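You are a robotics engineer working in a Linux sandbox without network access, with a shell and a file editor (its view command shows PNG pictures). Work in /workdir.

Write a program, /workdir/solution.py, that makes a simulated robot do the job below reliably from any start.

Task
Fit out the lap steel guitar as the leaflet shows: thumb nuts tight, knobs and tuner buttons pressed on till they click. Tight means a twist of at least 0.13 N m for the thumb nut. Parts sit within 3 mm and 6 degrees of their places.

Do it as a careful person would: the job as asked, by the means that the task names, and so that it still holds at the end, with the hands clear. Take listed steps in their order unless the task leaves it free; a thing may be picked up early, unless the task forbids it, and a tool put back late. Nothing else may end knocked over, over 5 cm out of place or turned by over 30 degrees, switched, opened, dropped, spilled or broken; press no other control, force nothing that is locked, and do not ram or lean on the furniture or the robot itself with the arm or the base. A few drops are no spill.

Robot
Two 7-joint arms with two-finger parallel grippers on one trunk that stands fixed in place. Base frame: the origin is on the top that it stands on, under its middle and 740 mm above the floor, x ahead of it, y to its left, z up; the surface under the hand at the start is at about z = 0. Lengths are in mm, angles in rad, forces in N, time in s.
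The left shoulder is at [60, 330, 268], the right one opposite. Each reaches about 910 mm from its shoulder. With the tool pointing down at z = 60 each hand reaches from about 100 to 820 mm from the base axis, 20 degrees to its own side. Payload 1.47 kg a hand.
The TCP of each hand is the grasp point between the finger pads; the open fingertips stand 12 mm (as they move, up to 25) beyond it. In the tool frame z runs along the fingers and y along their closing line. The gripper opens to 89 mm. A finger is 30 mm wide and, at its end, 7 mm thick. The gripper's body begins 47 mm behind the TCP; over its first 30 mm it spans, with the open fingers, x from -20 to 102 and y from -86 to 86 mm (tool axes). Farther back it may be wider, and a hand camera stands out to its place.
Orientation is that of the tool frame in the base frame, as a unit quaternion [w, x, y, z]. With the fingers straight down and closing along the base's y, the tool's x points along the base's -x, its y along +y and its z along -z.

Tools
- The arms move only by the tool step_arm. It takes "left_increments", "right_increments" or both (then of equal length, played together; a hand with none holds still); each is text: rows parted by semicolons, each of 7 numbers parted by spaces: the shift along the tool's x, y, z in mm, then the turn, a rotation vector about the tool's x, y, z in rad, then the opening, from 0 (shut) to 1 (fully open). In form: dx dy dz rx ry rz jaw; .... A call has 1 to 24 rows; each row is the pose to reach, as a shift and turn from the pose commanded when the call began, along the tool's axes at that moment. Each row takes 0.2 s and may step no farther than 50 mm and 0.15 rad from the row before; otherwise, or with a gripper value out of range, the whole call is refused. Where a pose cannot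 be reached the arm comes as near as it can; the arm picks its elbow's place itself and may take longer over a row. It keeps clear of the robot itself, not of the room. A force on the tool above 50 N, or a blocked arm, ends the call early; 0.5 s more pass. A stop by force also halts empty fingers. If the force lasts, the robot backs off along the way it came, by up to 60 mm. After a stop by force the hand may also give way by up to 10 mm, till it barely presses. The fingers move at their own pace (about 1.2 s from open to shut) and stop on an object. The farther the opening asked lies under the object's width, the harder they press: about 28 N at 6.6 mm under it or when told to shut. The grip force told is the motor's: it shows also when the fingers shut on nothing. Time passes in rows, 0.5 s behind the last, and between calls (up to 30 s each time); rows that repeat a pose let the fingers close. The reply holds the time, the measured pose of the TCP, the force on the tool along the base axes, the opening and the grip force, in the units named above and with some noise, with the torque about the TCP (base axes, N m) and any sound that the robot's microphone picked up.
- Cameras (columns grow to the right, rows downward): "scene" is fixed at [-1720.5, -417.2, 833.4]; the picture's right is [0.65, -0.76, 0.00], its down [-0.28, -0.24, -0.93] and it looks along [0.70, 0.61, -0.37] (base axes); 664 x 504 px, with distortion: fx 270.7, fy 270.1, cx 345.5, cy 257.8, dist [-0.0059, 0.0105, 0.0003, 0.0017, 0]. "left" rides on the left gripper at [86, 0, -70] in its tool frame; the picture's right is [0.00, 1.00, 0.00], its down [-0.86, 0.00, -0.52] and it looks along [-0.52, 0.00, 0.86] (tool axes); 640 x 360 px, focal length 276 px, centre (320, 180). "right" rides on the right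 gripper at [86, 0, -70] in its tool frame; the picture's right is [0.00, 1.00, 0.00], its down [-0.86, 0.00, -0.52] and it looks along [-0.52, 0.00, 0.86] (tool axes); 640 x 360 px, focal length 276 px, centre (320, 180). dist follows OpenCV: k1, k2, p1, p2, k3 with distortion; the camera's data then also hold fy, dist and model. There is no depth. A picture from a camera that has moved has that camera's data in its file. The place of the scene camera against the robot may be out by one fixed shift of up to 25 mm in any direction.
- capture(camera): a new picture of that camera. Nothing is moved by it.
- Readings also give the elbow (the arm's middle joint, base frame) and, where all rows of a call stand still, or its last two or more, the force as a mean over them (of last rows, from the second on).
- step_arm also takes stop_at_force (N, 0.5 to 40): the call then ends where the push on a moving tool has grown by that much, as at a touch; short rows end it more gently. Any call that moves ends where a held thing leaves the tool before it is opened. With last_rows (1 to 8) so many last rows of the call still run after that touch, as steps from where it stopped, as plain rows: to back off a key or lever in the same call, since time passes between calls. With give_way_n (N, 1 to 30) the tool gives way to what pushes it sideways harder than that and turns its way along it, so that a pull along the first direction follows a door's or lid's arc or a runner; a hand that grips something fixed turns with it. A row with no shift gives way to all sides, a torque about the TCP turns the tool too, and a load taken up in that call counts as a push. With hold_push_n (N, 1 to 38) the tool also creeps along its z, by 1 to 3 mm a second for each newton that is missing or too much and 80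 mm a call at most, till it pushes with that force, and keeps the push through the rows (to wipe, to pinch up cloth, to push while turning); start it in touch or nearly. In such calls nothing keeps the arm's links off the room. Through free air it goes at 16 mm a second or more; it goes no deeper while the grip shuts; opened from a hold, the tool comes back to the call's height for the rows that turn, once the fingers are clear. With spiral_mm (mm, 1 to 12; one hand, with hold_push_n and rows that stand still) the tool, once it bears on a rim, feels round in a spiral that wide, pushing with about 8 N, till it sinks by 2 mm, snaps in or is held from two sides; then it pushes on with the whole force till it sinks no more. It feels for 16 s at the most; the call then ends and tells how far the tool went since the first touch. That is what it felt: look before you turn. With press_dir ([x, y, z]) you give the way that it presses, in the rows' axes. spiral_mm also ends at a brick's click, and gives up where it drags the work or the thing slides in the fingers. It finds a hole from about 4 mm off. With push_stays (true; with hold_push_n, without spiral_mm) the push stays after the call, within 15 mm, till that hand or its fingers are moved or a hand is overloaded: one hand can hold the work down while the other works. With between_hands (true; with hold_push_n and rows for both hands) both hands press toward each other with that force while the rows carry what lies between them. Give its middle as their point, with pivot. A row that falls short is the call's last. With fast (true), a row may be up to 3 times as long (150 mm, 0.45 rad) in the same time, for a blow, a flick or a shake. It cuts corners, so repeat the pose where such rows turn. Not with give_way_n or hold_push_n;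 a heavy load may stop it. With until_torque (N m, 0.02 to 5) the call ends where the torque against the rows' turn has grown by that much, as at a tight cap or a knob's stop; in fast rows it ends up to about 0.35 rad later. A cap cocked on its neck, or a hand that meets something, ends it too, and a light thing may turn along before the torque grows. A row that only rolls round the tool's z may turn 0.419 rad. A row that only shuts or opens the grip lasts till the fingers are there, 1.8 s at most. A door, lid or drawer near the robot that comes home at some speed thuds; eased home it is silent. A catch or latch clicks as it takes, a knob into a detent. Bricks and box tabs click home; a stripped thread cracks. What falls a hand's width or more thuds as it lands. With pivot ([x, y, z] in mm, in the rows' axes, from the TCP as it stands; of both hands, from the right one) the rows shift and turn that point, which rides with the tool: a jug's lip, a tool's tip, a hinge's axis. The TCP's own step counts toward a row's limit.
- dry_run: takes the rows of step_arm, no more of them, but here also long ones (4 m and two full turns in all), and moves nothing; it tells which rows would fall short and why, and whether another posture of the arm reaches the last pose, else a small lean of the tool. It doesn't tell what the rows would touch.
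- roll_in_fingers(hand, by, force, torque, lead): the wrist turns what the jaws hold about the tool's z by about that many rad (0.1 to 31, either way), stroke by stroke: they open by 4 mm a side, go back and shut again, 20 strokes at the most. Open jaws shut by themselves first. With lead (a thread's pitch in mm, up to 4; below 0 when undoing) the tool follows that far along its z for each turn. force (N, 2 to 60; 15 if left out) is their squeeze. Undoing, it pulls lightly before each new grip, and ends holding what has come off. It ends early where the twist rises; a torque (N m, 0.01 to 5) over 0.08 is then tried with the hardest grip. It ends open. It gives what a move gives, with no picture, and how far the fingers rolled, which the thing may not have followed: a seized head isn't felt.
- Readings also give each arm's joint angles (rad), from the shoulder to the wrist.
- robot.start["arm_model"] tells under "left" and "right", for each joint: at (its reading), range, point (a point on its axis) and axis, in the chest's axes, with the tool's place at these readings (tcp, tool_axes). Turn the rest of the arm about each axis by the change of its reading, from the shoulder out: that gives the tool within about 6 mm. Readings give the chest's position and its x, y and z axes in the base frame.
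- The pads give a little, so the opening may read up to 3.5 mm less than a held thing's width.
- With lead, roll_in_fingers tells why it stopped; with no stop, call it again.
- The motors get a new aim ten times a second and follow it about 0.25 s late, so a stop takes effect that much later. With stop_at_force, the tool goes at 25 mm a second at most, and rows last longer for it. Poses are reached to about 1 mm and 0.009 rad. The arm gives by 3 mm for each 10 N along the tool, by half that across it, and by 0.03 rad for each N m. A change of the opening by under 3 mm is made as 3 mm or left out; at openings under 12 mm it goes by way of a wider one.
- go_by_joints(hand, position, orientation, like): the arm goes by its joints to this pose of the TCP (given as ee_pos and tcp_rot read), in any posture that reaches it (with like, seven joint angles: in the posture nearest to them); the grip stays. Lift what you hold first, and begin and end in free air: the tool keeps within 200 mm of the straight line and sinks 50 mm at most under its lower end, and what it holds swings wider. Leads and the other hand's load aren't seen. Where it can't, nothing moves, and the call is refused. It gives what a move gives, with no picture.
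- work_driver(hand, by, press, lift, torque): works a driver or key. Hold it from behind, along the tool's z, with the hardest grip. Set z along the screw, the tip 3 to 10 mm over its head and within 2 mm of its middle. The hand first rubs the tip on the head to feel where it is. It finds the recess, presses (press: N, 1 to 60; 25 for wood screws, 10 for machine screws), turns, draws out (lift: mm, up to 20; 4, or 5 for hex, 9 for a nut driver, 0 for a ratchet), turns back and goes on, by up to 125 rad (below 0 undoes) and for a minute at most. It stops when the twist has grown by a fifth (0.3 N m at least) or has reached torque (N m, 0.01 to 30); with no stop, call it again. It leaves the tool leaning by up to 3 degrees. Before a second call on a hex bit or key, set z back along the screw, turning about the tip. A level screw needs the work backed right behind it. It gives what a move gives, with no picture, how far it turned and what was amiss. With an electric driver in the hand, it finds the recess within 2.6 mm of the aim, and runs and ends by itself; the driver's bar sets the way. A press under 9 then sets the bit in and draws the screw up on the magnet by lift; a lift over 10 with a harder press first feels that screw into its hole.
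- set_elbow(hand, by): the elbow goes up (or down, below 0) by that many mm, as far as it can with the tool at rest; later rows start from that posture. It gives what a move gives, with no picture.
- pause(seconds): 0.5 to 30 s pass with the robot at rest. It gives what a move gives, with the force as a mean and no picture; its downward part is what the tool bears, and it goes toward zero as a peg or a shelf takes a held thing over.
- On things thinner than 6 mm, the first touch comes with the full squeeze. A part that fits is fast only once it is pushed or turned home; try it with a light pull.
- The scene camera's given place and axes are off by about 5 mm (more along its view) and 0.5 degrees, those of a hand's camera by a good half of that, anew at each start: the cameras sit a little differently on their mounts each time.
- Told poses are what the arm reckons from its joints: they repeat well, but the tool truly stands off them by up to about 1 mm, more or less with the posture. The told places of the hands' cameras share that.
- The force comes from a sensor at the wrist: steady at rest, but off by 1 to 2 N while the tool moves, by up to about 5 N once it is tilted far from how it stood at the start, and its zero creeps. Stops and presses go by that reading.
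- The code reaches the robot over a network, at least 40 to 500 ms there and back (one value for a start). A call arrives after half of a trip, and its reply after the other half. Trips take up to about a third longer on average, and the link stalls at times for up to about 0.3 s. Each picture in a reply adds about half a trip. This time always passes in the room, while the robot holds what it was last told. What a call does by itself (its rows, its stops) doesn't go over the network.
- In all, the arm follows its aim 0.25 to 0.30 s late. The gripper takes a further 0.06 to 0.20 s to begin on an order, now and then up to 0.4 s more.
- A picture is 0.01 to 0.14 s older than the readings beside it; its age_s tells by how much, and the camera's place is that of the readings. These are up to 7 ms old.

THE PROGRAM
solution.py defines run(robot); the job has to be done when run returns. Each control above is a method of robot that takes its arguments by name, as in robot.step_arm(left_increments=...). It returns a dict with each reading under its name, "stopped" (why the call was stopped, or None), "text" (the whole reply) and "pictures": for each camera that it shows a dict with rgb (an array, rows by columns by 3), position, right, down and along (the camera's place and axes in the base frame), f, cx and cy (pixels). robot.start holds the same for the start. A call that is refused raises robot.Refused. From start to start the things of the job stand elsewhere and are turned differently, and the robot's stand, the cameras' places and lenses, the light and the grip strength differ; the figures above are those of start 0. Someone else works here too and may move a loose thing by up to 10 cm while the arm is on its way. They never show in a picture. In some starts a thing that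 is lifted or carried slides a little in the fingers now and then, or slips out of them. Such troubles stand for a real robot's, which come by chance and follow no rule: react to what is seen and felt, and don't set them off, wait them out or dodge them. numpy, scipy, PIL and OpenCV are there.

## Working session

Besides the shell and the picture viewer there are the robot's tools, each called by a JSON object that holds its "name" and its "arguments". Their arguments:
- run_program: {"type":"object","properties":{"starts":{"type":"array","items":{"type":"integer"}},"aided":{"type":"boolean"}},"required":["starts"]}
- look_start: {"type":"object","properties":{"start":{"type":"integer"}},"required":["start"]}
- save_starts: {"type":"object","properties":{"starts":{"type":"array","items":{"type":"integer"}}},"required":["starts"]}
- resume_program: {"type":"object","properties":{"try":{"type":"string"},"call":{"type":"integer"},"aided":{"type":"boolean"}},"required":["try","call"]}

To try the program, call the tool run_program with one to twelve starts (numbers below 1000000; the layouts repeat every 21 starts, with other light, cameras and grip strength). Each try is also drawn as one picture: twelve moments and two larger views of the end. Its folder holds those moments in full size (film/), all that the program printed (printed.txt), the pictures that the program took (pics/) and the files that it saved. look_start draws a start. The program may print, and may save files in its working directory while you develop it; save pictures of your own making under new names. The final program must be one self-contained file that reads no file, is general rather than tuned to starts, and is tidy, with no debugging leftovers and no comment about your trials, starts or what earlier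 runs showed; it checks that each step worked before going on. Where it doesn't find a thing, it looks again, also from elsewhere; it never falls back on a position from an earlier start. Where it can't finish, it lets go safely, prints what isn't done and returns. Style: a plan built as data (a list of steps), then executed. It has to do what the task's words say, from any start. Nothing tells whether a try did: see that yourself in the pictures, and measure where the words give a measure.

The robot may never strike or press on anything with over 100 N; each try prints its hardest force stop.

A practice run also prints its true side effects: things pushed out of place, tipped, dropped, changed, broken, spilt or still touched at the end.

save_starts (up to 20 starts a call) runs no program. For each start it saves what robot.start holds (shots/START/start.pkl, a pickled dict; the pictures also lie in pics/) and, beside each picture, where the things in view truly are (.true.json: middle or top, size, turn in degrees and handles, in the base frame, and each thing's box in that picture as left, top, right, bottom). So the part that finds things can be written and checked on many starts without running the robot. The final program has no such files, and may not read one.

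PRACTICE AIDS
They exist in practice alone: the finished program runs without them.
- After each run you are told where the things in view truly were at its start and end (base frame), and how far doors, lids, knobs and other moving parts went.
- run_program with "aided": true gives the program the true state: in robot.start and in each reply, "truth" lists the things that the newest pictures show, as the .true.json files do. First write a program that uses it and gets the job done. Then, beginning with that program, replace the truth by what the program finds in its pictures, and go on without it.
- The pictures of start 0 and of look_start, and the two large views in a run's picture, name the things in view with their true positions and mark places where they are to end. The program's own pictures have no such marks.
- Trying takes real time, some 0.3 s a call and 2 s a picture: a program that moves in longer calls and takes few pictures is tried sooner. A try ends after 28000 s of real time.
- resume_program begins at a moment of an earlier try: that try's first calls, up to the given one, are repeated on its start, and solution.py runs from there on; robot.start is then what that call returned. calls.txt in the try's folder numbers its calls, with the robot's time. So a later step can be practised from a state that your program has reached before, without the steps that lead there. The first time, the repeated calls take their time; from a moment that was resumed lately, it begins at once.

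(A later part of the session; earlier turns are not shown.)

```bash
cd /workdir; cat src/e_planner.py
```

```text
# ---------------------------------------------------------------------------------------------------- planning

NO_WAY = math.inf
RELAY_COST = 40  # of each time that a fallen part has to be set down and taken anew
LEANS = (-55, 36)  # any farther, and the palm or the camera meets the table


@dataclass(eq=False)
class Part:
    shape: Shape
    pose: np.ndarray
    lost: bool = False  # if so, the pose is where it was last

    @property
    def solids(self):
        return placed(self.pose, self.shape.solids)

    @property
    def upright(self):
        return tilt_of(self.pose) < 0.8


@dataclass(eq=False)
class Grip:
    arm: Arm
    part: Part
    hold: np.ndarray  # the tool's pose in the part's frame
    width: float
    slant: float  # how far from straight up the hand backs away; a leaning hand has to come in from its side
    cost: float
    relays: int = 0  # how often the part must be set down and taken anew before it can go to its seat
    leaves: np.ndarray = None  # for a fallen part, its pose over a spot of the table when this grip lets it go
    opening: float = 0.0

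    def __post_init__(self):
        self.origin = self.part.pose

    @property
    def tool(self):
        return self.part.pose @ self.hold

    @property
    def way(self):
        return pose(yaw=yaw_of(self.tool), pitch=self.slant)[:3, 2]

    @property
    def start(self):
        """The pose from which the hand sets in."""
        lowest = apply(self.tool, finger_skin(round(self.opening)))[:, 2].min()
        return shifted(self.tool, self.way * max(CLEAR_HEIGHT - lowest, 30) / self.way[2])

    def lowest(self, T):
        """The height of the lowest point of part and fingers, with the part at T."""
        return min(apply(T, self.part.shape.skin)[:, 2].min(),
                   apply(T @ self.hold, finger_skin(round(self.width)))[:, 2].min() - 0.7)

    def above(self, T):
        """The tool's pose that keeps the held part clear above the pose T."""
        return shifted(T, UP * max(CLEAR_HEIGHT - self.lowest(T), 15)) @ self.hold


def alike(shape, T):
    """All the poses in which the shape is the same as at T."""
    return [T @ pose(yaw=yaw) for yaw in range(0, 360, shape.repeat or 15)]


def upright_grips(arm, part):
    shape = part.shape
    length, width, height = shape.size
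    if shape.round:
        sides = [(turn, width, 0, 0) for turn in range(0, 360, 15)] + [(turn, width, 8, 15) for turn in range(0, 360, 30)]
    else:
        sides = [(turn, width, share * length, abs(share) * length / 5)
                 for turn in (0, 180) for share in (0, 0.1, -0.1, 0.2, -0.2, 0.3, -0.3)]
        sides += [(turn, length, 0, 4) for turn in (90, 270) if length < FULL_OPENING - 4]
    for turn, span, along, cost in sides:
        for lean in (0, 15, 25, 35) if shape.round else (0, 10, -10, 20, -20, 30):
            corner = FINGER_HALF_WIDTH * math.sin(math.radians(abs(lean)))
            if shape.round:
                tips = pose(yaw=turn) @ pose(along, 0, max(shape.grip_height, corner + 1))
            else:
                tips = pose(along, 0, shape.grip_height + corner, turn) @ pose(x=-6 * np.sign(lean))
            hold = tips @ tool_pose(0, 0, 0, 0, lean) @ pose(z=-fingertip(span))
            yield Grip(arm, part, hold, span, 1.4 * lean, cost + abs(lean) * (0.1 if shape.round else 0.2 + 2 / height),
                       relays=int(shape.round and lean + along > 0))


def fallen_grips(arm, part):
    """Grips on a part that lies tilted, on its side or upside down.

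    A hand that takes it leaning one way, and sets it down leaning the other, turns it by up to a quarter.
    """
    shape = part.shape
    first = yaw_of(part.pose, 2 if shape.round else 0)
    for heading in first + np.arange(0, 360, 30 if shape.round and abs(part.pose[2, 2]) > 0.9 else 90):
        T = inverse(pose(*apply(part.pose, shape.middle)[:2], 0, heading)) @ part.pose
        points = apply(T, shape.skin)
        length, width, _ = np.ptp(points, axis=0)
        pitch = math.degrees(math.atan2(T[0, 2], T[2, 2]))
        for lean in (0, 25, -25, 35, -52) if width < FULL_OPENING - 4 else ():
            wanted = -pitch if abs(pitch) < 100 else -90 * np.sign(lean) * (length < 45)
            turn = np.clip(lean + wanted, *LEANS) - lean
            turn = turn if abs(T[1, 2]) < 0.7 and abs(turn - wanted) < 10 else 0
            low_corner = min(length / 2 - 3, 22 - length / 2) if abs(turn) > 60 else 5
            aside = length / 4 if length > 45 else 8 * (turn == 0)
            for along, depth in product({0, aside, -aside}, (0, 0.35)):
                section = points[np.abs(points[:, 0] - along) < 16]
                (_, left, bottom), (_, right, top) = section.min(0), section.max(0)
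                tips = tool_pose(along + np.sign(lean) * low_corner, (left + right) / 2,
                                 max(bottom, 0) + max(1, depth * (top - bottom)), 0, lean)
                hold = inverse(T) @ tips @ pose(-np.sign(lean) * FINGER_HALF_WIDTH, 0, -fingertip(right - left))
                leaves = pose(pitch=turn) @ T
                relays = 1 + round(tilt_of(leaves) / 90)
                cost = abs(lean) / 10 + 12 * abs(along) / length + 8 * depth + tilt_of(leaves) / 15 + RELAY_COST * relays
                grip = Grip(arm, part, hold, right - left, 0 if abs(turn) > 20 else 1.4 * np.clip(lean, -25, 25), cost, relays)
                grip.leaves = shifted(leaves, -np.r_[apply(leaves, shape.middle)[:2], grip.lowest(leaves)])
                yield grip


def possible_grips(arms, part):
    return [grip for arm in arms for grip in (upright_grips if part.upright else fallen_grips)(arm, part)]


def posture_cost(arm, tool):
    joints = arm.chain.posture(tool)
    if joints is None:
        return NO_WAY
    points = arm.chain.forward(joints)[1]
    forearm = np.linspace(points[3], points[5], 8)
    if clearance(ROBOT[np.abs(ROBOT[:, 10] - points[0, 1]) > 100], forearm[2:], 60) < 55:
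        return NO_WAY
    hand = apply(tool, [[0, 0, 0], [0, 0, -170], [0, 0, -260]])
    from_other_arm = (np.linalg.norm(hand[:, :2] - points[0, :2] * [1, -1], axis=1) - [150, 193, 193]).min()
    if from_other_arm < 0:
        return NO_WAY
    reach = np.linalg.norm(points[5] - points[0])
    return (6 * abs(joints[2]) + 0.5 * abs(joints[6]) + 4 * max(0, abs(joints[6]) - 2.5) + max(0, reach - 450) / 40
            + max(0, 40 - from_other_arm) / 5)


def room_cost(tool, start, opening, obstacles):
    """How tight it gets for the hand on the straight way from `start` to `tool`. The robot keeps wide of itself."""
    fingers, palm = apply(tool, finger_skin(round(opening))), apply(tool, PALM_SKIN)
    beside = obstacles[tops(obstacles) > fingers[:, 2].min() - 0.3]
    room, from_robot = 8.0, 30.0
    for back in np.outer((0, 0.1, 0.25, 0.5, 1), start[:3, 3] - tool[:3, 3]):
        from_robot = min(from_robot, clearance(ROBOT, fingers + back), clearance(ROBOT, palm + back, 45) - 15)
        room = min(room, from_robot + 10, clearance(beside, fingers + back, 8),
                   clearance(joined(obstacles, TABLE), palm + back, 13) - 5)
        if room < 1.2:
            return NO_WAY
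    return 0.15 * (8 - room) ** 2 + 0.1 * (30 - from_robot) ** 2


def pick_cost(grip, obstacles):
    """The cost of taking the part with this grip. Sets the grip's opening to the best one."""
    grip.opening = min(grip.width + 16, FULL_OPENING)
    cost = posture_cost(grip.arm, grip.tool)
    if cost == NO_WAY:
        return cost
    start = grip.start
    cost += 0.5 * posture_cost(grip.arm, start)
    cost += 5 * hidden(obstacles, top_layer(grip.part.shape, grip.part.pose), (start @ CAMERA)[:3, 3]).mean()
    options = [(room_cost(grip.tool, start, opening, obstacles) + extra, opening)
               for opening, extra in ((grip.opening, 0), (min(grip.width + 9, FULL_OPENING), 2))]
    extra, grip.opening = min(options)
    return cost + extra


def placing(grip, poses, obstacles):
    """The cost of the best of the poses for the part to be set down in, and that pose."""
    options = sorted((posture_cost(grip.arm, T @ grip.hold), i) for i, T in enumerate(poses))
    best = NO_WAY, None
    for cost, i in options:
        if cost >= best[0]:
            break
        start = grip.above(poses[i])
        cost += room_cost(poses[i] @ grip.hold, start, min(grip.width + 8, FULL_OPENING), obstacles)
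        if cost < best[0] and grip.arm.chain.posture(start) is not None:
            best = cost, poses[i]
    return best


def best_grip(grips, seat, obstacles, detour):
    """The cost of the cheapest of the grips on one part, that grip, and the pose in which it takes the part to its seat.

    The pose is None if the part has to be set down and taken anew first, which costs `detour` more.
    """
    best, seatings = (NO_WAY, None, None), {}
    for grip in sorted(grips, key=lambda g: g.cost):
        if grip.cost >= best[0]:
            break
        shape, onward, goal = grip.part.shape, NO_WAY, None
        if not grip.relays:
            kind = grip.arm if shape.round else grip
            if kind not in seatings:
                seatings[kind] = (*placing(grip, alike(shape, seat), obstacles), grip.hold)
            onward, goal, hold = seatings[kind]
            goal = goal if goal is None else goal @ hold @ inverse(grip.hold)
        if onward > detour:
            onward, goal = detour, None
        if grip.cost + onward < best[0]:
            cost = grip.cost + onward + pick_cost(grip, obstacles)
            best = (cost, grip, goal) if cost < best[0] else best
    return best


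def onward_cost(grip, T, arms, seat, obstacles):
    """The cost of going on toward the seat after this grip has let the part go at T."""
    shape = grip.part.shape
    if tilt_of(T) < 45:
        grips = possible_grips(arms, Part(shape, pose(*T[:3, 3] * [1, 1, grip.leaves is None], yaw_of(T))))
        return best_grip([g for g in grips if g.cost < 0.5], seat, obstacles, NO_WAY)[0]
    part = Part(shape, shifted(T, -apply(T, shape.skin)[:, 2].min() * UP))
    grips = [g for g in possible_grips(arms, part) if g.relays < grip.relays]
    return best_grip(grips, seat, obstacles, 0)[0] - RELAY_COST * (grip.relays - 1) - 5


def free_spot(grip, arms, seat, obstacles, area, rests):
    """A pose on the table, or on one of the rests, where this grip can leave the part for a better one."""
    shape, plain = grip.part.shape, grip.leaves is None
    leaves = pose() if plain else grip.leaves
    spots = [pose(x, y, 0, yaw) for x in np.arange(area[0], area[2], 25) for y in np.arange(area[1], area[3], 25)
             for yaw in ([0] if shape.round and plain else range(0, 360, 45))]
    spine = apply(leaves, np.linspace(-0.5, 0.5, 5)[:, None] * [shape.size[0] - shape.size[1], 0, 0] + shape.middle)

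    def dislike(spot):
        room = distances(obstacles, apply(spot, spine * [1, 1, 0] + [0, 0, 5])).min() - shape.size[1] / 2
        cramped = sum(max(240 - math.dist(spot[:2, 3], arm.chain.shoulder[:2]), 0) for arm in arms)
        way = math.dist(spot[:2, 3], grip.part.pose[:2, 3]) + math.dist(spot[:2, 3], seat[:2, 3])
        return NO_WAY if room < 10 else way + 40 * max(40 - room, 0) + 10 * cramped

    ranked = sorted(((dislike(spot), spot) for spot in spots), key=lambda option: option[0])[:400]
    on_rests = [rest @ pose(yaw=yaw - yaw_of(leaves)) for rest in rests for yaw in (0, 180)]
    best, tried = (NO_WAY, None), 0
    for spot in on_rests + [spot for rank, spot in ranked if rank < NO_WAY]:
        if best[0] < 5 + tried / 2 or tried > 80:
            break
        cost, goal = placing(grip, alike(shape, spot) if shape.round and plain else [spot @ leaves], obstacles)
        if cost < best[0]:
            cost += onward_cost(grip, goal, arms, seat, obstacles)
            best, tried = (cost, goal) if cost < best[0] else best, tried + 1
    return best[1]


def way_out(part, arms, obstacles):
    """How to drag a part that no hand can grip into the open: an arm, its pose on top of the part, and the shift."""
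    points, middle = apply(part.pose, part.shape.skin), apply(part.pose, part.shape.middle)
    tall = obstacles[tops(obstacles) > points[:, 2].max() - 3]
    ways = [pose(yaw=yaw)[:3, 0] for yaw in range(0, 360, 30)]
    ways = [way for way in ways if clearance(tall, points + 6 * way) > min(clearance(tall, points) - 0.5, 2)]
    ways.sort(key=lambda way: -clearance(tall, points + 35 * way) - clearance(ROBOT, points + 35 * way, 120) / 4)
    for way in ways[:5]:
        best = NO_WAY, None, None
        for ahead, arm, heading, lean in product((0, 6, 12), arms, range(0, 360, 30), (0, 15, 30)):
            x, y, z = points[np.argmin(np.linalg.norm(points - middle - ahead * way - 40 * UP, axis=1))]
            T = tool_pose(x, y, z + 0.26 * lean, heading, lean) @ pose(z=-fingertip(0))
            cost = ahead / 3 + lean / 3 + posture_cost(arm, T)
            if cost < best[0]:
                cost += room_cost(T, shifted(T, 60 * UP), 0, obstacles) + room_cost(T, shifted(T, 35 * way), 0, obstacles)
                cost += posture_cost(arm, shifted(T, 35 * way))
                best = (cost, arm, T) if cost < best[0] else best
        if best[0] < NO_WAY:
            return best[1], best[2], 35 * way
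    raise Trouble(f"there is no room to get at the {part.shape.name}")


def winding_way(chain, first, last, free):
    """Postures from first to last, found by growing ways out from both at random till two of them can be joined."""
    rng, ways = np.random.default_rng(0), ([[first]], [[last]])
    for turn in range(900):
        ours, theirs = ways[turn % 2], ways[1 - turn % 2]
        way = ours[rng.integers(len(ours))]
        T = chain.forward(way[-1])[0]
        T = nudged(T, rng.normal([0, 0, 15, 0, 0, 0], [45, 45, 25, 0.12, 0.12, 0.45]), T[:3, 3])
        joints = chain.posture(T) if tilt_of(T) > 120 else None
        if joints is not None and free(way[-1], joints):
            ours.append([*way, joints])
            other = min(theirs, key=lambda other: np.linalg.norm(other[-1] - joints))
            if free(joints, other[-1]):
                return [*ours[-1], *other[::-1]][::-1 if turn % 2 else 1]
    raise Trouble("there is no clear way for the hand")


def route(arm, goal, obstacles):
    """Stops, as (pose, joint angles), that bring the hand and its load to the goal without touching anything."""
    chain, last = arm.chain, arm.chain.posture(goal)
    if last is None:
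        raise Trouble("a pose is out of reach")
    fingers, palm = arm.outline(), PALM_SKIN[::2]
    wanted = [(obstacles, np.vstack([fingers, palm]), 7), (ROBOT, fingers, 27), (ROBOT, palm, 40)]
    limits = [(solids, points, min(margin, *[clearance(solids, apply(T, points), 50) - 2 for T in (arm.pose, goal)]))
              for solids, points, margin in wanted]

    def free(a, b):
        return all(clearance(solids, apply(T, points), least + 1) > least
                   for T in chain.sweep(a, b)[:0:-1] for solids, points, least in limits)

    front = chain.posture(arm.mirrored(320, 220, 220, 0, 0))
    off, onto = (chain.posture(shifted(T, 45 * UP)) for T in (arm.pose, goal))
    for detour in [[], [onto], [off], [off, onto], [off, front, onto]]:
        postures = [arm.joints, *[joints for joints in detour if joints is not None], last]
        if all(map(free, postures, postures[1:])):
            break
    else:
        postures = winding_way(chain, arm.joints, last, free)
        for i in range(len(postures) - 2, 0, -1):
            if free(postures[i - 1], postures[i + 1]):
                del postures[i]
    stops = [joints for a, b in zip(postures, postures[1:]) for joints in chain.legs(a, b)]
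    return [(chain.forward(joints)[0], joints) for joints in stops[:-1]] + [(goal, last)]


def viewpoints(arm, point, distance, obstacles):
    """Up to three poses of the hand, at a distance from a point, from which its camera sees that from different sides."""
    options = []
    for heading, lean in product(range(0, 360, 30), (15, 0, -15)):
        T = tool_pose(*point, heading, lean) @ pose(x=-15, z=-distance)
        cost = (15 - lean) / 10 + 20 * hidden(obstacles, np.array([point]), (T @ CAMERA)[:3, 3])[0]
        options.append((cost + posture_cost(arm, T) + room_cost(T, T, 0, obstacles), T))
    chosen = []
    for cost, T in sorted(options, key=lambda option: option[0]):
        if cost < NO_WAY and all(offset(T @ CAMERA, other @ CAMERA)[0] > 0.45 * (distance + 70) for other in chosen):
            chosen.append(T)
    return chosen[:3]
```

```bash
cd /workdir; sed -n 296,345p src/f_job.py; cat src/d_arm.py
```

```text
        bench, views = self.bench, list(self.look_at(shape, T))
        for sighting in bench.candidates(shape, views, around(T, 50 + max(shape.size) / 2), [T])[:1] if views else []:
            if sighting.score > SURE and sighting.evidence > 0.15:
                part = Part(shape, levelled(shape, sighting, views, bench.things(), LEVELS))
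                bench.add(part)
                bench.follow_neighbours(part, views)
                return True
        return False

    def seek(self, shape, views, area):
        """Follows up the best signs of a part of the shape in the views. Tells whether it found one."""
        return bool(views) and any(self.inspect(shape, s.pose) for s in self.bench.candidates(shape, views, area)[:3])

    def search(self, step):
        """Looks for lost parts near where they were and, if the step has no part then, all over the table."""
        bench, shape = self.bench, step.shape
        for part in [part for part in bench.loose if part.lost and part.shape is shape]:
            bench.loose.remove(part)
            if not self.inspect(shape, part.pose):
                self.seek(shape, list(self.look_at(shape, part.pose, 190)), around(part.pose, 250))
        for round_number, arm in product(range(len(VIEWPOINTS)), sorted(self.arms, key=lambda arm: arm.parked)):
            if not (step in bench.fitted or bench.at_hand(shape) or shape in self.sought_in_vain):
                self.seek(shape, self.look_about(round_number, [arm]), TABLE_AREA)
        if not (step in bench.fitted or bench.at_hand(shape)):
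            self.sought_in_vain.add(shape)
            raise Trouble(f"no {shape.name} was found")

    # ---- taking

    def best_grip_on(self, part, step):
        grips = possible_grips(self.arms, part)
        for grip in grips:
            grip.cost += 2.5 * grip.arm.parked
            grip.cost += sum(50 / (1 + (max(offset(T, grip.tool)) / 12) ** 2) for arm, T in self.shunned if arm is grip.arm)
        cost, grip, goal = best_grip(grips, self.bench.body.pose @ step.seat, self.bench.obstacles(part),
                                     12 if step.shape.round else 25)
        in_the_way = part.pose[2, 3] > 30
        return cost - 200 * in_the_way, grip, goal

    def spot_for(self, grip, step):
        bench = self.bench
        return free_spot(grip, self.arms, bench.body.pose @ step.seat, bench.obstacles(grip.part), RELAY_AREA,
                         bench.rests.get(step.shape, []))

    def choose(self, step):
        """The best grip on a part for the step, if any, and its pose on the body; None if it must be regripped first."""
        for _ in range(6):
            _, grip, goal = min((self.best_grip_on(part, step) for part in self.bench.at_hand(step.shape)),
                                key=lambda option: option[0])
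            if goal is not None:


# -------------------------------------------------------------------------------------------------------- arms

STIFFNESS = 2.3  # N for each mm that the tool is commanded into a surface below it
CLEAR_HEIGHT = 76.0  # what travels, fingers or part, stays this high: above all that stands on the body


class Trouble(Exception):
    """Something went wrong in a way that a fresh look and another try may mend."""


class Refusal(Trouble):
    """The robot would not make a move."""


class Chain:
    """The joints of one arm, as the robot describes them at the start."""

    def __init__(self, start, side):
        model = start["arm_model"][side]
        chest = frame(np.array(start["chest axes"]).T, start["chest position"])
        self.sign = 1 if side == "right" else -1
        self.zero, (self.low, self.high) = np.array(model["at"]), np.array(model["range"]).T
        self.points, self.axes = apply(chest, model["point"]), np.array(model["axis"]) @ chest[:3, :3].T
        self.tool = chest @ frame(Rotation.from_matrix(np.array(model["tool_axes"]).T).as_matrix(), model["tcp"])
        self.shoulder = self.points[0]

    def forward(self, joints):
        """The tool's pose, and for each joint a point on its axis and the axis."""
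        T, points, axes = np.eye(4), [], []
        turns = Rotation.from_rotvec(self.axes * (joints - self.zero)[:, None]).as_matrix()
        for point, axis, turn in zip(self.points, self.axes, turns):
            points.append(T[:3, :3] @ point + T[:3, 3])
            axes.append(T[:3, :3] @ axis)
            T = T @ frame(turn, point - turn @ point)
        return T @ self.tool, np.array(points), np.array(axes)

    def posture(self, tool):
        """Elbow-up joint angles (rad) for a tool pose, with the elbow swung aside only if need be; or None."""
        wrist = apply(tool, [0, 0, -247]) - self.shoulder
        if not 160 < np.linalg.norm(wrist) < 700:
            return None
        bearing = self.sign * math.atan2(wrist[1], wrist[0])
        roll = bearing - self.sign * math.radians(yaw_of(tool))
        for swing in (0, 0.3, -0.3, 0.7, -0.7, 1.1, -1.1):
            joints = self.solve(tool, np.array([bearing - 0.8 * swing, -0.2, swing, 2.2, 0, 1.1, roll]))
            if joints is None or joints[3] > self.high[3] + 0.12:
                break
            if self.allows(joints):
                return joints
        return None

    def allows(self, joints):
        return (joints > self.low + 0.08).all() and (joints < self.high - 0.03).all()

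    def sweep(self, a, b):
        """The tool's poses on the way from one posture to another."""
        return [self.forward(joints)[0] for joints in np.linspace(a, b, 3 + int(np.abs(b - a).max() / 0.07))]

    def legs(self, a, b):
        """Postures up to b, close enough to each other for the tool to keep near the straight line."""
        path = np.array([T[:3, 3] for T in self.sweep(a, b)])
        bow = np.linalg.norm(path - np.linspace(path[0], path[-1], len(path)), axis=1).max()
        if bow < 150 and path[:, 2].min() > min(path[0, 2], path[-1, 2]) - 30:
            return [b]
        return self.legs(a, (a + b) / 2) + self.legs((a + b) / 2, b)

    def solve(self, tool, joints):
        for _ in range(20):
            T, points, axes = self.forward(joints)
            error = np.r_[(tool[:3, 3] - T[:3, 3]) / 300, rotation_rad(tool @ inverse(T))]
            if np.abs(error).max() < 1e-3:
                joints[6] = (joints[6] + np.pi) % (2 * np.pi) - np.pi
                return joints
            rates = np.vstack([np.cross(axes, T[:3, 3] - points).T / 300, axes.T]) * [1, 1, 0, 1, 1, 1, 1]
            step = rates.T @ np.linalg.solve(rates @ rates.T + 1e-3 * np.eye(6), error)
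            joints = joints + step * min(1, 0.5 / np.abs(step).max())
        return None


class Arm:
    """One arm with its hand and camera. Moves are given in the base frame, and start from the measured pose."""

    def __init__(self, robot, side):
        self.robot, self.side, self.chain = robot, side, Chain(robot.start, side)
        self.outward = -self.chain.sign
        self.mount, self.table_colour = CAMERA, None
        self.camera_bias, self.bias_samples = np.zeros(3), []
        self.load, self.parked, self.clicked = None, False, False
        self.read(robot.start)
        self.jaw = self.opening

    def read(self, reply):
        w, x, y, z = reply[f"{self.side}_tcp_rot"]
        self.pose = frame(Rotation.from_quat([x, y, z, w]).as_matrix(), reply[f"{self.side}_ee_pos"])
        self.joints = np.array(reply[f"{self.side}_joint angles"], float)
        self.opening = float(reply[f"{self.side}_opening"])
        self.force = np.array(reply[f"{self.side}_wrist_force"], float)
        self.time = reply["time"]

    def call(self, control, **arguments):
        try:
            reply = getattr(self.robot, control)(**arguments)
        except self.robot.Refused as refusal:
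            raise Refusal(f"{control} was refused: {refusal}") from None
        if reply.get(f"{self.side}_ee_pos") is not None:
            self.read(reply)
        sounds = " ".join(row for row in reply["text"].splitlines() if row.startswith("heard"))
        self.clicked = self.clicked or "snap" in sounds or "click" in sounds
        if self.load and ("left the tool" in reply["text"] or self.opening < self.load.width - 4.5):
            grip, self.load = self.load, None
            grip.part.pose, grip.part.lost = self.pose @ inverse(grip.hold), True
            raise Trouble("the part slipped out of the fingers")
        return reply

    def rows(self, poses):
        steps = [inverse(self.pose) @ T for T in poses]
        text = ";".join(" ".join(f"{v:.4f}" for v in (*T[:3, 3], *rotation_rad(T), self.jaw / FULL_OPENING))
                        for T in steps)
        return {f"{self.side}_increments": text}

    def follow(self, poses, **options):
        """Runs through the poses. Tells whether it got to the end without a stop."""
        reply = self.call("step_arm", **self.rows(poses[:24]), **options)
        if "out of reach" in reply["text"] and max(offset(self.pose, poses[:24][-1])) > 2.5:
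            raise Trouble("a pose was out of reach")
        return not reply["stopped"] and (len(poses) <= 24 or self.follow(poses[24:], **options))

    def move(self, goal, step=30.0, **options):
        return self.follow(straight(self.pose, goal, step), **options)

    def shift(self, by, step=30.0, **options):
        return self.move(shifted(self.pose, by), step, **options)

    def rise(self, way, height=CLEAR_HEIGHT):
        """Backs away along the given direction till the fingers and their load are at the height."""
        lowest = apply(self.pose, self.outline())[:, 2].min()
        if lowest < height - 2 and not self.shift(way * (height - lowest) / way[2], 20):
            raise Trouble("the hand was stopped on its way up")

    def outline(self):
        """Points on the fingers and on their load, in the tool frame."""
        load = [apply(inverse(self.load.hold), self.load.part.shape.skin[::5])] if self.load else []
        return np.vstack([finger_skin(round(self.opening))[::3], *load])

    def mirrored(self, x, y, z, heading, lean):
        """This hand's counterpart to a pose of the left hand."""
        return tool_pose(x, self.outward * y, z, self.outward * heading, lean)

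    def reaches(self, goal):
        return "every row" in self.call("dry_run", **self.rows(straight(self.pose, goal, 12.0)[-24:]))["text"]

    def set_jaw(self, opening):
        opening = min(opening, FULL_OPENING)
        if abs(opening - self.jaw) > 1:
            self.jaw = opening
            self.follow([self.pose])

    def go(self, goal, joints):
        """Goes to a posture by the joints or, where the robot will not do that, along the same way in rows."""
        x, y, z, w = Rotation.from_matrix(goal[:3, :3]).as_quat().tolist()
        try:
            arrived = not self.call("go_by_joints", hand=self.side, position=goal[:3, 3].tolist(),
                                    orientation=[w, x, y, z], like=joints.tolist())["stopped"]
        except Refusal:
            stops = [self.pose, *self.chain.sweep(self.joints, joints)[1:-1], goal]
            arrived = self.follow([T for a, b in zip(stops, stops[1:]) for T in straight(a, b, 45.0)])
        if not arrived:
            raise Trouble("a move was stopped")

    def look(self):
        view = View(self, self.call("capture", camera=self.side)["pictures"][self.side])
        self.bias_samples.append(view.told[:3, 3] - self.pose[:3, 3])
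        self.camera_bias = np.median(self.bias_samples[:7], 0)
        self.pose = view.tool
        return view


def straight(start, goal, step):
    """Poses on the straight way from start to goal, at most `step` mm and 0.14 rad apart."""
    change = np.r_[goal[:3, 3] - start[:3, 3], rotation_rad(goal @ inverse(start))]
    count = max(1, math.ceil(np.linalg.norm(change[:3]) / step), math.ceil(np.linalg.norm(change[3:]) / 0.14))
    return [nudged(start, change * (i + 1) / count, start[:3, 3]) for i in range(count)]
```

```bash
cd /workdir; cat story.sh; ./story.sh runs/031_start24 560 660 200
```

```text
#!/bin/bash
grep -vE "^\.$|in_place|follow_body|see body|  see |    find |press \(|heard: snap$|  ! |take True" "$1"/printed.txt | sed -n "${2:-1},${3:-10000}p" | sed -E 's/\(cpu [0-9.]+\)//; s/^\[ *([0-9]+) +([0-9]+)\.[0-9]\] +/\1 /; s/ ; .*//; s/; the commanded pose.*//; s/ on the body//; s/-0\.0/0/g; s/ F \[.*\]//' | cut -c1-${4:-150}
```

```bash
cd /workdir; grep -n "free spot" runs/031_start24/printed.txt; awk '/^\[ *5[5-9][0-9] |^\[ *6[0-4][0-9] /' runs/031_start24/printed.txt | sed -E 's/\(cpu [0-9.]+\)//' | cut -c1-230 | head -90; cat dev.py | head -120
```

```text
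341:Trouble with the tuner button at (-28, 285) on the body: there is no free spot on the table.
[550 1248.5]     find tuner button 1 (150.2 99.1 -0.0 y-104.9 t0.0) 0.71(f0.71 s0.94 c0.81) err[-0.8  0.1 -0.5] tilt 0
[552 1252.4]   take True opening 16.1 
[554 1255.3]     see tuner button fit 0.79 share 0.73 d [-0.41  0.13 -0.  ] [ 0.    0.46 -0.01] err[-0.2  0.1 -0.3] tilt 0
[554 1255.3]     see body fit 0.81 share 1.53 d [ 0.11 -0.17 -0.14] [-0.    0.    0.02] 
[554 1255.3]   follow_body (321.3 104.8 -0.1 y-0.1 t0.0)  
[558 1262.5]   lower gap 0.29 at (294.0 461.9 48.9 y-0.1 t0.0) off [0.28 0.22] F [-0.6 -0.6  0.1] 
[561 1265.2]     see body fit 0.81 share 1.38 d [-0.03  0.03 -0.  ] [ 0.    0.   -0.01] 
[561 1265.2]   follow_body (321.2 104.8 -0.1 y-0.1 t0.0)  
[561 1265.2]   in_place True fit 0.85 share 0.96 col 0.99 d [0.34 0.7  0.5 ] 0.4deg err[-0.1 -1.2 -0.4] tilt 0 
[568 1275.6]   ~ step_arm heard: snap
[568 1275.6]       press (294.1 461.9 92.1 y29.9 t179.6) [-6.1 -2.3 22.7]
[571 1278.1]     see body fit 0.79 share 1.51 d [ 0.05  0.09 -0.1 ] [ 0.    0.   -0.01] 
[571 1278.1]   follow_body (321.1 104.8 -0.2 y-0.1 t0.0)  
[571 1278.1]   in_place True fit 0.86 share 0.52 col 0.94 d [0.51 0.39 0.75] 0.4deg err[-0.1 -0.2 -0.7] tilt 0 
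[571 1278.1]   carry_out the tuner button at (-28, 357) on the body True  ======== real 1015 s 
[571 1278.1]   choose left tuner button at (37.3 229.5 -0.0 y-0.0 t0.0) tool (27.2 219.4 30.1 y-135.0 t145.0) lean 35 w 16 open 32 RELAY 1 
[578 1291.6]     find tuner button 1 (37.7 229.9 0.0 y0.0 t0.0) 0.80(f0.80 s0.92 c0.97) err[-0.3  0.9 -0.5] tilt 0
[582 1299.3]     find tuner button 1 (37.8 230.0 0.0 y0.0 t0.0) 0.68(f0.68 s0.86 c0.80) err[-0.2  1.  -0.5] tilt 0
[584 1303.7]   take True opening 16.1 
[585 1303.7]     see tuner button fit 0.78 share 0.66 d [-0.19  0.01  0.14] [ 0.01 -0.19 -0.02] err[-0.3  0.6  0.2] tilt 0
[587 1308.7] REFUSED go_by_joints it found no way there; nothing moved
[588 1317.2]   go left (122.4 176.1 216.5 y52.7 t140.1) wanted [ 0.11 -1.27  0.    2.99  0.6   1.77  1.05] got [ 0.62 -1.38 -0.41  3.04  0.3   1.54  1.46] (122.7 176.0 215.8 y53.1 t140.0) 
[593 1327.2]   lower gap -0.28 at (125.0 100.0 0.0 y180.0 t0.0) off [-0.21 -0.18] F [-0.2 -0.3  0.3] 
[595 1331.5]   choose left tuner button at (124.8 99.8 0.0 y180.0 t0.0) tool (124.8 99.8 33.0 y15.0 t180.0) lean 0 w 16 open 32  
[598 1335.6]     find tuner button 1 (125.2 100.1 0.0 y180.0 t0.0) 0.84(f0.84 s1.00 c1.00) err[ 0.2  0.1 -0.5] tilt 0
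[602 1341.5]     find tuner button 1 (125.1 99.9 0.0 y0.0 t0.0) 0.77(f0.77 s0.95 c0.72) err[ 0.1 -0.1 -0.5] tilt 0
[604 1345.4]   take True opening 15.5 
[606 1348.3]     see tuner button fit 0.89 share 0.67 d [-0.26  0.1  -0.02] [ 0.03  0.27 -0.  ] err[ 0.1  0.2 -0.5] tilt 1
[606 1348.3]     see body fit 0.81 share 1.17 d [ 0.02  0.33 -0.05] [ 0. -0. -0.] 
[606 1348.3]   follow_body (321.2 105.1 -0.1 y-0.1 t0.0)  
[610 1355.6]   lower gap 0.13 at (293.8 426.2 48.9 y-135.1 t0.0) off [0.41 0.13] F [-0.6 -0.6  1. ] 
[613 1358.3]     see body fit 0.82 share 1.11 d [-0.01 -0.15 -0.15] [-0.   -0.   -0.03] 
[613 1358.3]   follow_body (321.2 105.0 -0.0 y-0.1 t0.0)  
[613 1358.3]   in_place True fit 0.85 share 0.95 col 1.00 d [0.23 0.65 0.37] 0.4deg err[-0.2 -0.9 -0.3] tilt 0 
[619 1367.5]   ~ step_arm heard: snap
[619 1367.5]       press (294.6 425.8 92.0 y59.7 t179.7) [-6.3 -2.6 18.6]
[622 1369.8]     see body fit 0.82 share 1.17 d [-0.07 -0.12 -0.05] [ 0.01  0.   -0.02] 
[622 1369.8]   follow_body (321.1 105.0 0.1 y-0.1 t0.0)  
[622 1369.8]   in_place True fit 0.77 share 0.53 col 1.00 d [0.22 0.53 0.97] 0.3deg err[-0.2  0.  -0.4] tilt 0 
[622 1369.8]   carry_out the tuner button at (-28, 321) on the body True  ======== real 1085 s 
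[622 1369.8]   choose left tuner button at (95.6 259.1 0.1 y0.0 t0.0) tool (106.8 239.7 30.1 y-60.0 t145.0) lean 35 w 16 open 32 RELAY 1 
[625 1375.1]     find tuner button 1 (95.1 259.1 0.1 y0.0 t0.0) 0.77(f0.77 s0.92 c0.76) err[-0.9  0.1 -0.4] tilt 0
[629 1382.5]     find tuner button 1 (95.2 258.7 0.0 y0.0 t0.0) 0.53(f0.73 s0.84 c0.22) err[-0.8 -0.3 -0.5] tilt 0
[631 1386.8]   take True opening 14.3 
[632 1386.8]     see tuner button fit 0.88 share 0.53 d [-0.93  0.17  1.97] [-0.    7.82  0.  ] err[-1.   1.4 -1. ] tilt 0
[633 1386.8]     see tuner button fit 0.87 share 0.53 d [ 0.03  0.09 -0.02] [ 0.   -0.   -0.01] err[-1.   1.4 -1.1] tilt 0
[638 1405.5]   ~ step_arm stopped in row 6 (left hand): the held thing left the tool; the commanded pose is now the measured one
[638 1405.5]   ! lower the part slipped out of the fingers
[642 1410.1] REFUSED go_by_joints it found no way there; nothing moved
[642 1412.6]   ~ step_arm left hand out of reach, approached as far as the arm can: row 2 (row 2: the arm would meet the robot's body; short by 7.0 mm and 0.0 rad)
[642 1412.6]   ! go a pose was out of reach
[642 1412.6]   candidates tuner button 1 views: (97.0 255.7 7.7 y-149.3 t84.4) ev0.33(f0.69 s1.13 c0.98) err[ 0.2 -0.2  0.7] tilt 86 ; (36.1 282.0 37.0 y29.3 t107.7) ev0.14(f0.57 s0.81 c1.00) err[-51.3  10.2  26.1] tilt 86 ; (112.
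[642 1412.6]   add tuner button (97.0 255.7 7.7 y-149.3 t84.4) loose 
[642 1412.6]   choose left tuner button at (97.0 255.7 7.7 y-149.3 t84.4) tool (99.8 250.9 35.2 y-59.5 t145.0) lean 25 w 15 open 31 RELAY 2 
[647 1421.2]   ~ dry_run left hand would fall short: row 6, 7, 8 (row 6: the arm would meet the robot's body; short by 4.0 mm and 0.0 rad; no clear posture reaches the last pose from here)
[647 1421.2]   get_ready False  shunned 2 
[647 1421.2]   choose left tuner button at (97.0 255.1 7.7 y-149.3 t84.4) tool (95.8 257.2 35.3 y-59.5 t145.0) lean 25 w 15 open 31 RELAY 2 


# ===== practice wrapper (never part of the final program) =====
import pickle as _pk, time as _tm, traceback as _tb, sys as _sys
np.set_printoptions(suppress=True, precision=2, linewidth=200)
_S = dict(n=0, t=0.0, pic=0, truth=[], job=None, t0=_tm.time())
class _Budget(BaseException): pass
def _log(*a): print('[%3d %6.1f]' % (_S['n'], _S['t']), *a, flush=True)
def _p(T): return '(%.1f %.1f %.1f y%.1f t%.1f)' % (*T[:3, 3], yaw_of(T), tilt_of(T))
def _err(shape, T):
    name = 'lap steel body' if shape is BODY else shape.name
    c = apply(T, [0, 0, 30] if shape is BODY else shape.middle); L = [t for t in _S['truth'] or [] if t['name'] == name]
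    if not L: return ''
    t = min(L, key=lambda t: np.linalg.norm(c - t['centre']))
    return 'err%s tilt %s' % ((c - t['centre']).round(1), t['tilt'])
class _Bot:
    def __init__(s, r): s.r = r; s.start = r.start; s.Refused = r.Refused; _S['t'] = r.start['time']
    def __getattr__(s, name):
        def f(**kw):
            _S['n'] += 1
            if _S['n'] > DEV_CALLS or _S['t'] > DEV_TIME: raise _Budget()
            try: r = getattr(s.r, name)(**kw)
            except s.Refused as e: _log('REFUSED', name, str(e)[:300]); _S['n'] -= 1; raise
            if r.get('time'): _S['t'] = r['time']
            if r.get('pictures'): _S['truth'] = r.get('truth'); _S['last'] = r['pictures']
            x = ' | '.join(l for l in r['text'].split('\n') if not l.split(':')[0].startswith(('left_', 'right_', 'chest', 'time', 'stops so far')) and 'allow a turn' not in l and 'head pan' not in l and 'every row is in' not in l)
            if name != 'capture' and x.strip(' |') and not ('changed by as much' in x and len(x) < 220 and 'heard' not in x): _log('  ~', name, x[:400])
            return r
        return f
def _wrap(cls, name, show):
    g = getattr(cls, name)
    def f(self, *a, **k):
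        c = _tm.process_time()
        try: out = g(self, *a, **k)
        except Trouble as e: _log('  !', name, e); raise
        m = show(self, out, *a, **k); c = _tm.process_time() - c
        if m is not None: _log(' ', name, m, '(cpu %.1f)' % c if c > 1.5 else '')
        return out
    setattr(cls, name, f)
def _look(arm, view):
    _S['pic'] += 1; b = _S['job'].bench; pic = _S['last'][arm.side]
    st = lambda p: (p.shape.name, p.pose)
    _pk.dump(dict(pic=pic, side=arm.side, opening=arm.opening, mount=arm.mount, bias=arm.camera_bias, table=arm.table_colour, truth=_S['truth'], n=_S['n'],
                  body=b.body and b.body.pose, loose=[st(p) for p in b.loose if not p.lost], fitted=[st(p) for p in b.fitted.values()], scenery=b.scenery,
                  load=arm.load and (arm.load.part.shape.name, arm.load.hold)), open('v%03d.pkl' % _S['n'], 'wb'))
_wrap(Arm, 'look', _look)
_wrap(Arm, 'go', lambda arm, o, goal, q: None if np.abs(q - arm.joints).max() < .2 and offset(goal, arm.pose)[0] < 2 else '%s %s wanted %s got %s %s' % (arm.side, _p(goal), q, arm.joints, _p(arm.pose)))
_loc2 = locate_twice
def locate_twice(shape, guess, view, others, narrow, wide, axes=np.eye(3)):
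    s = _loc2(shape, guess, view, others, narrow, wide, axes); m = shape.middle if shape is not BODY else apply(inverse(guess), view.tool[:3, 3] * [1, 1, 0] + [0, 0, 40])
    _log('    see', shape.name, 'fit %.2f share %.2f' % (s.fit, s.share), 'd', (apply(s.pose, m) - apply(guess, m)) @ axes, np.degrees(rotation_rad(s.pose @ inverse(guess))) @ axes, _err(shape, s.pose)); return s
_find = find
def find(shape, views, *a, **k):
    F = _find(shape, views, *a, **k)
    if _quiet: return F
    _log('    find', shape.name, len(views), ' ; '.join('%s %.2f(f%.2f s%.2f c%.2f) %s' % (_p(s.pose), s.score, s.fit, s.share, s.colour, _err(shape, s.pose)) for s in F)); return F
def _inplace(b, ok, step, view):
    part = b.fitted[step]; s = locate(part.shape, part.pose, [view], b.things(part), [1, 1, 1, 1, 1, 0.7])
    return '%s fit %.2f share %.2f col %.2f d %s %.1fdeg %s' % (ok, s.fit, s.share, s.colour, s.pose[:3, 3] - part.pose[:3, 3], offset(s.pose, part.pose)[1], _err(part.shape, part.pose))
_wrap(Bench, 'in_place', lambda b, ok, step, view: (lambda m: None if 'share 0.00' in m or _sys._getframe(4).f_code.co_name == 'review' or _sys._getframe(3).f_code.co_name == '<genexpr>' else m)(_inplace(b, ok, step, view)))
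_fn = Bench.follow_neighbours
def _nb(b, part, views):
    global _quiet
    old = [(p, p.pose) for p in b.loose]; _quiet = True; _fn(b, part, views); _quiet = False
    for p, T in old:
        if offset(T, p.pose)[0] > 3: _log('  NEIGHBOUR', p.shape.name, _p(T), '->', _p(p.pose), _err(p.shape, p.pose))
Bench.follow_neighbours = _nb; _quiet = False
_wrap(Bench, 'follow_body', lambda b, o, v: '%s %s' % (_p(b.body.pose), _err(BODY, b.body.pose)))
_wrap(Bench, 'find_body', lambda b, s, *a: '%s fit %.2f share %.2f %s' % (_p(s.pose), s.fit, s.share, _err(BODY, s.pose)))
_wrap(Job, 'survey', lambda j, o, *a: 'body %s %s mounts %s' % (_p(j.bench.body.pose), _err(BODY, j.bench.body.pose), [(inverse(CAMERA) @ a.mount)[:3, 3] for a in j.arms]))
_wrap(Job, 'drag_clear', lambda j, o, p: '%s %s' % (p.shape.name, _p(p.pose)))
_wrap(Job, 'choose', lambda j, o, step: 'NONE' if o[0] is None else '%s %s at %s tool %s lean %d w %d open %d %s' % (o[0].arm.side, step.shape.name, _p(o[0].part.pose), _p(o[0].tool), o[0].slant / 1.4, o[0].width, o[0].opening, 'RELAY %d' % o[0].relays if o[1] is None else ''))
_wrap(Job, 'take', lambda j, o, g: '%s opening %.1f' % (o, g.arm.opening))
_wrap(Job, 'get_ready', lambda j, o, g: None if o else 'False  shunned %d' % len(j.shunned))
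_wrap(Job, 'lower', lambda j, gap, g, T, *a, **k: 'gap %.2f at %s off %s F %s%s' % (gap, _p(T), (g.arm.pose @ inverse(g.hold))[:2, 3] - T[:2, 3], g.arm.force, '  <<<<< HIGH' if gap > 1.2 else ''))
_wrap(Job, 'start_thread', lambda j, o, g: '%s bottom %.1f F %s' % (o, (g.arm.pose @ inverse(g.hold))[2, 3], g.arm.force))
_wrap(Job, 'carry_out', lambda j, o, step: '%s %s  ======== real %.0f s' % (step, j.done(step), _tm.time() - _S['t0']))
_wrap(Bench, 'candidates', lambda b, L, shape, views, *a: '%s %d views: ' % (shape.name, len(views)) + ' ; '.join('%s ev%.2f(f%.2f s%.2f c%.2f) %s' % (_p(s.pose), s.evidence, s.fit, s.share, s.colour, _err(shape, s.pose)) for s in L[:3]))
_wrap(Bench, 'add', lambda b, o, p: '%s %s %s' % (p.shape.name, _p(p.pose), 'loose' if p in b.loose else 'FITTED'))
_wrap(Job, 'review', lambda j, o: 'left: %s' % [str(s) for s in PLAN if not j.done(s)])
_shift = Arm.shift
def _sh(arm, by, *a, **k):
    o = _shift(arm, by, *a, **k)
    if _sys._getframe(1).f_code.co_name == 'press' and arm.clicked and by[2] < 0: _log('      press', _p(arm.pose), arm.force)
    return o
Arm.shift = _sh
_init = Job.__init__
def _i(j, r): _init(j, r); _S['job'] = j
Job.__init__ = _i
_run = run
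DEV_TIME, DEV_CALLS = 2000, 1000
def run(robot):
    try: _run(_Bot(robot))
    except _Budget: print('BUDGET EXHAUSTED')
    print('-' * 2500)
    _log('end; real %.0f s' % (_tm.time() - _S['t0']))
```

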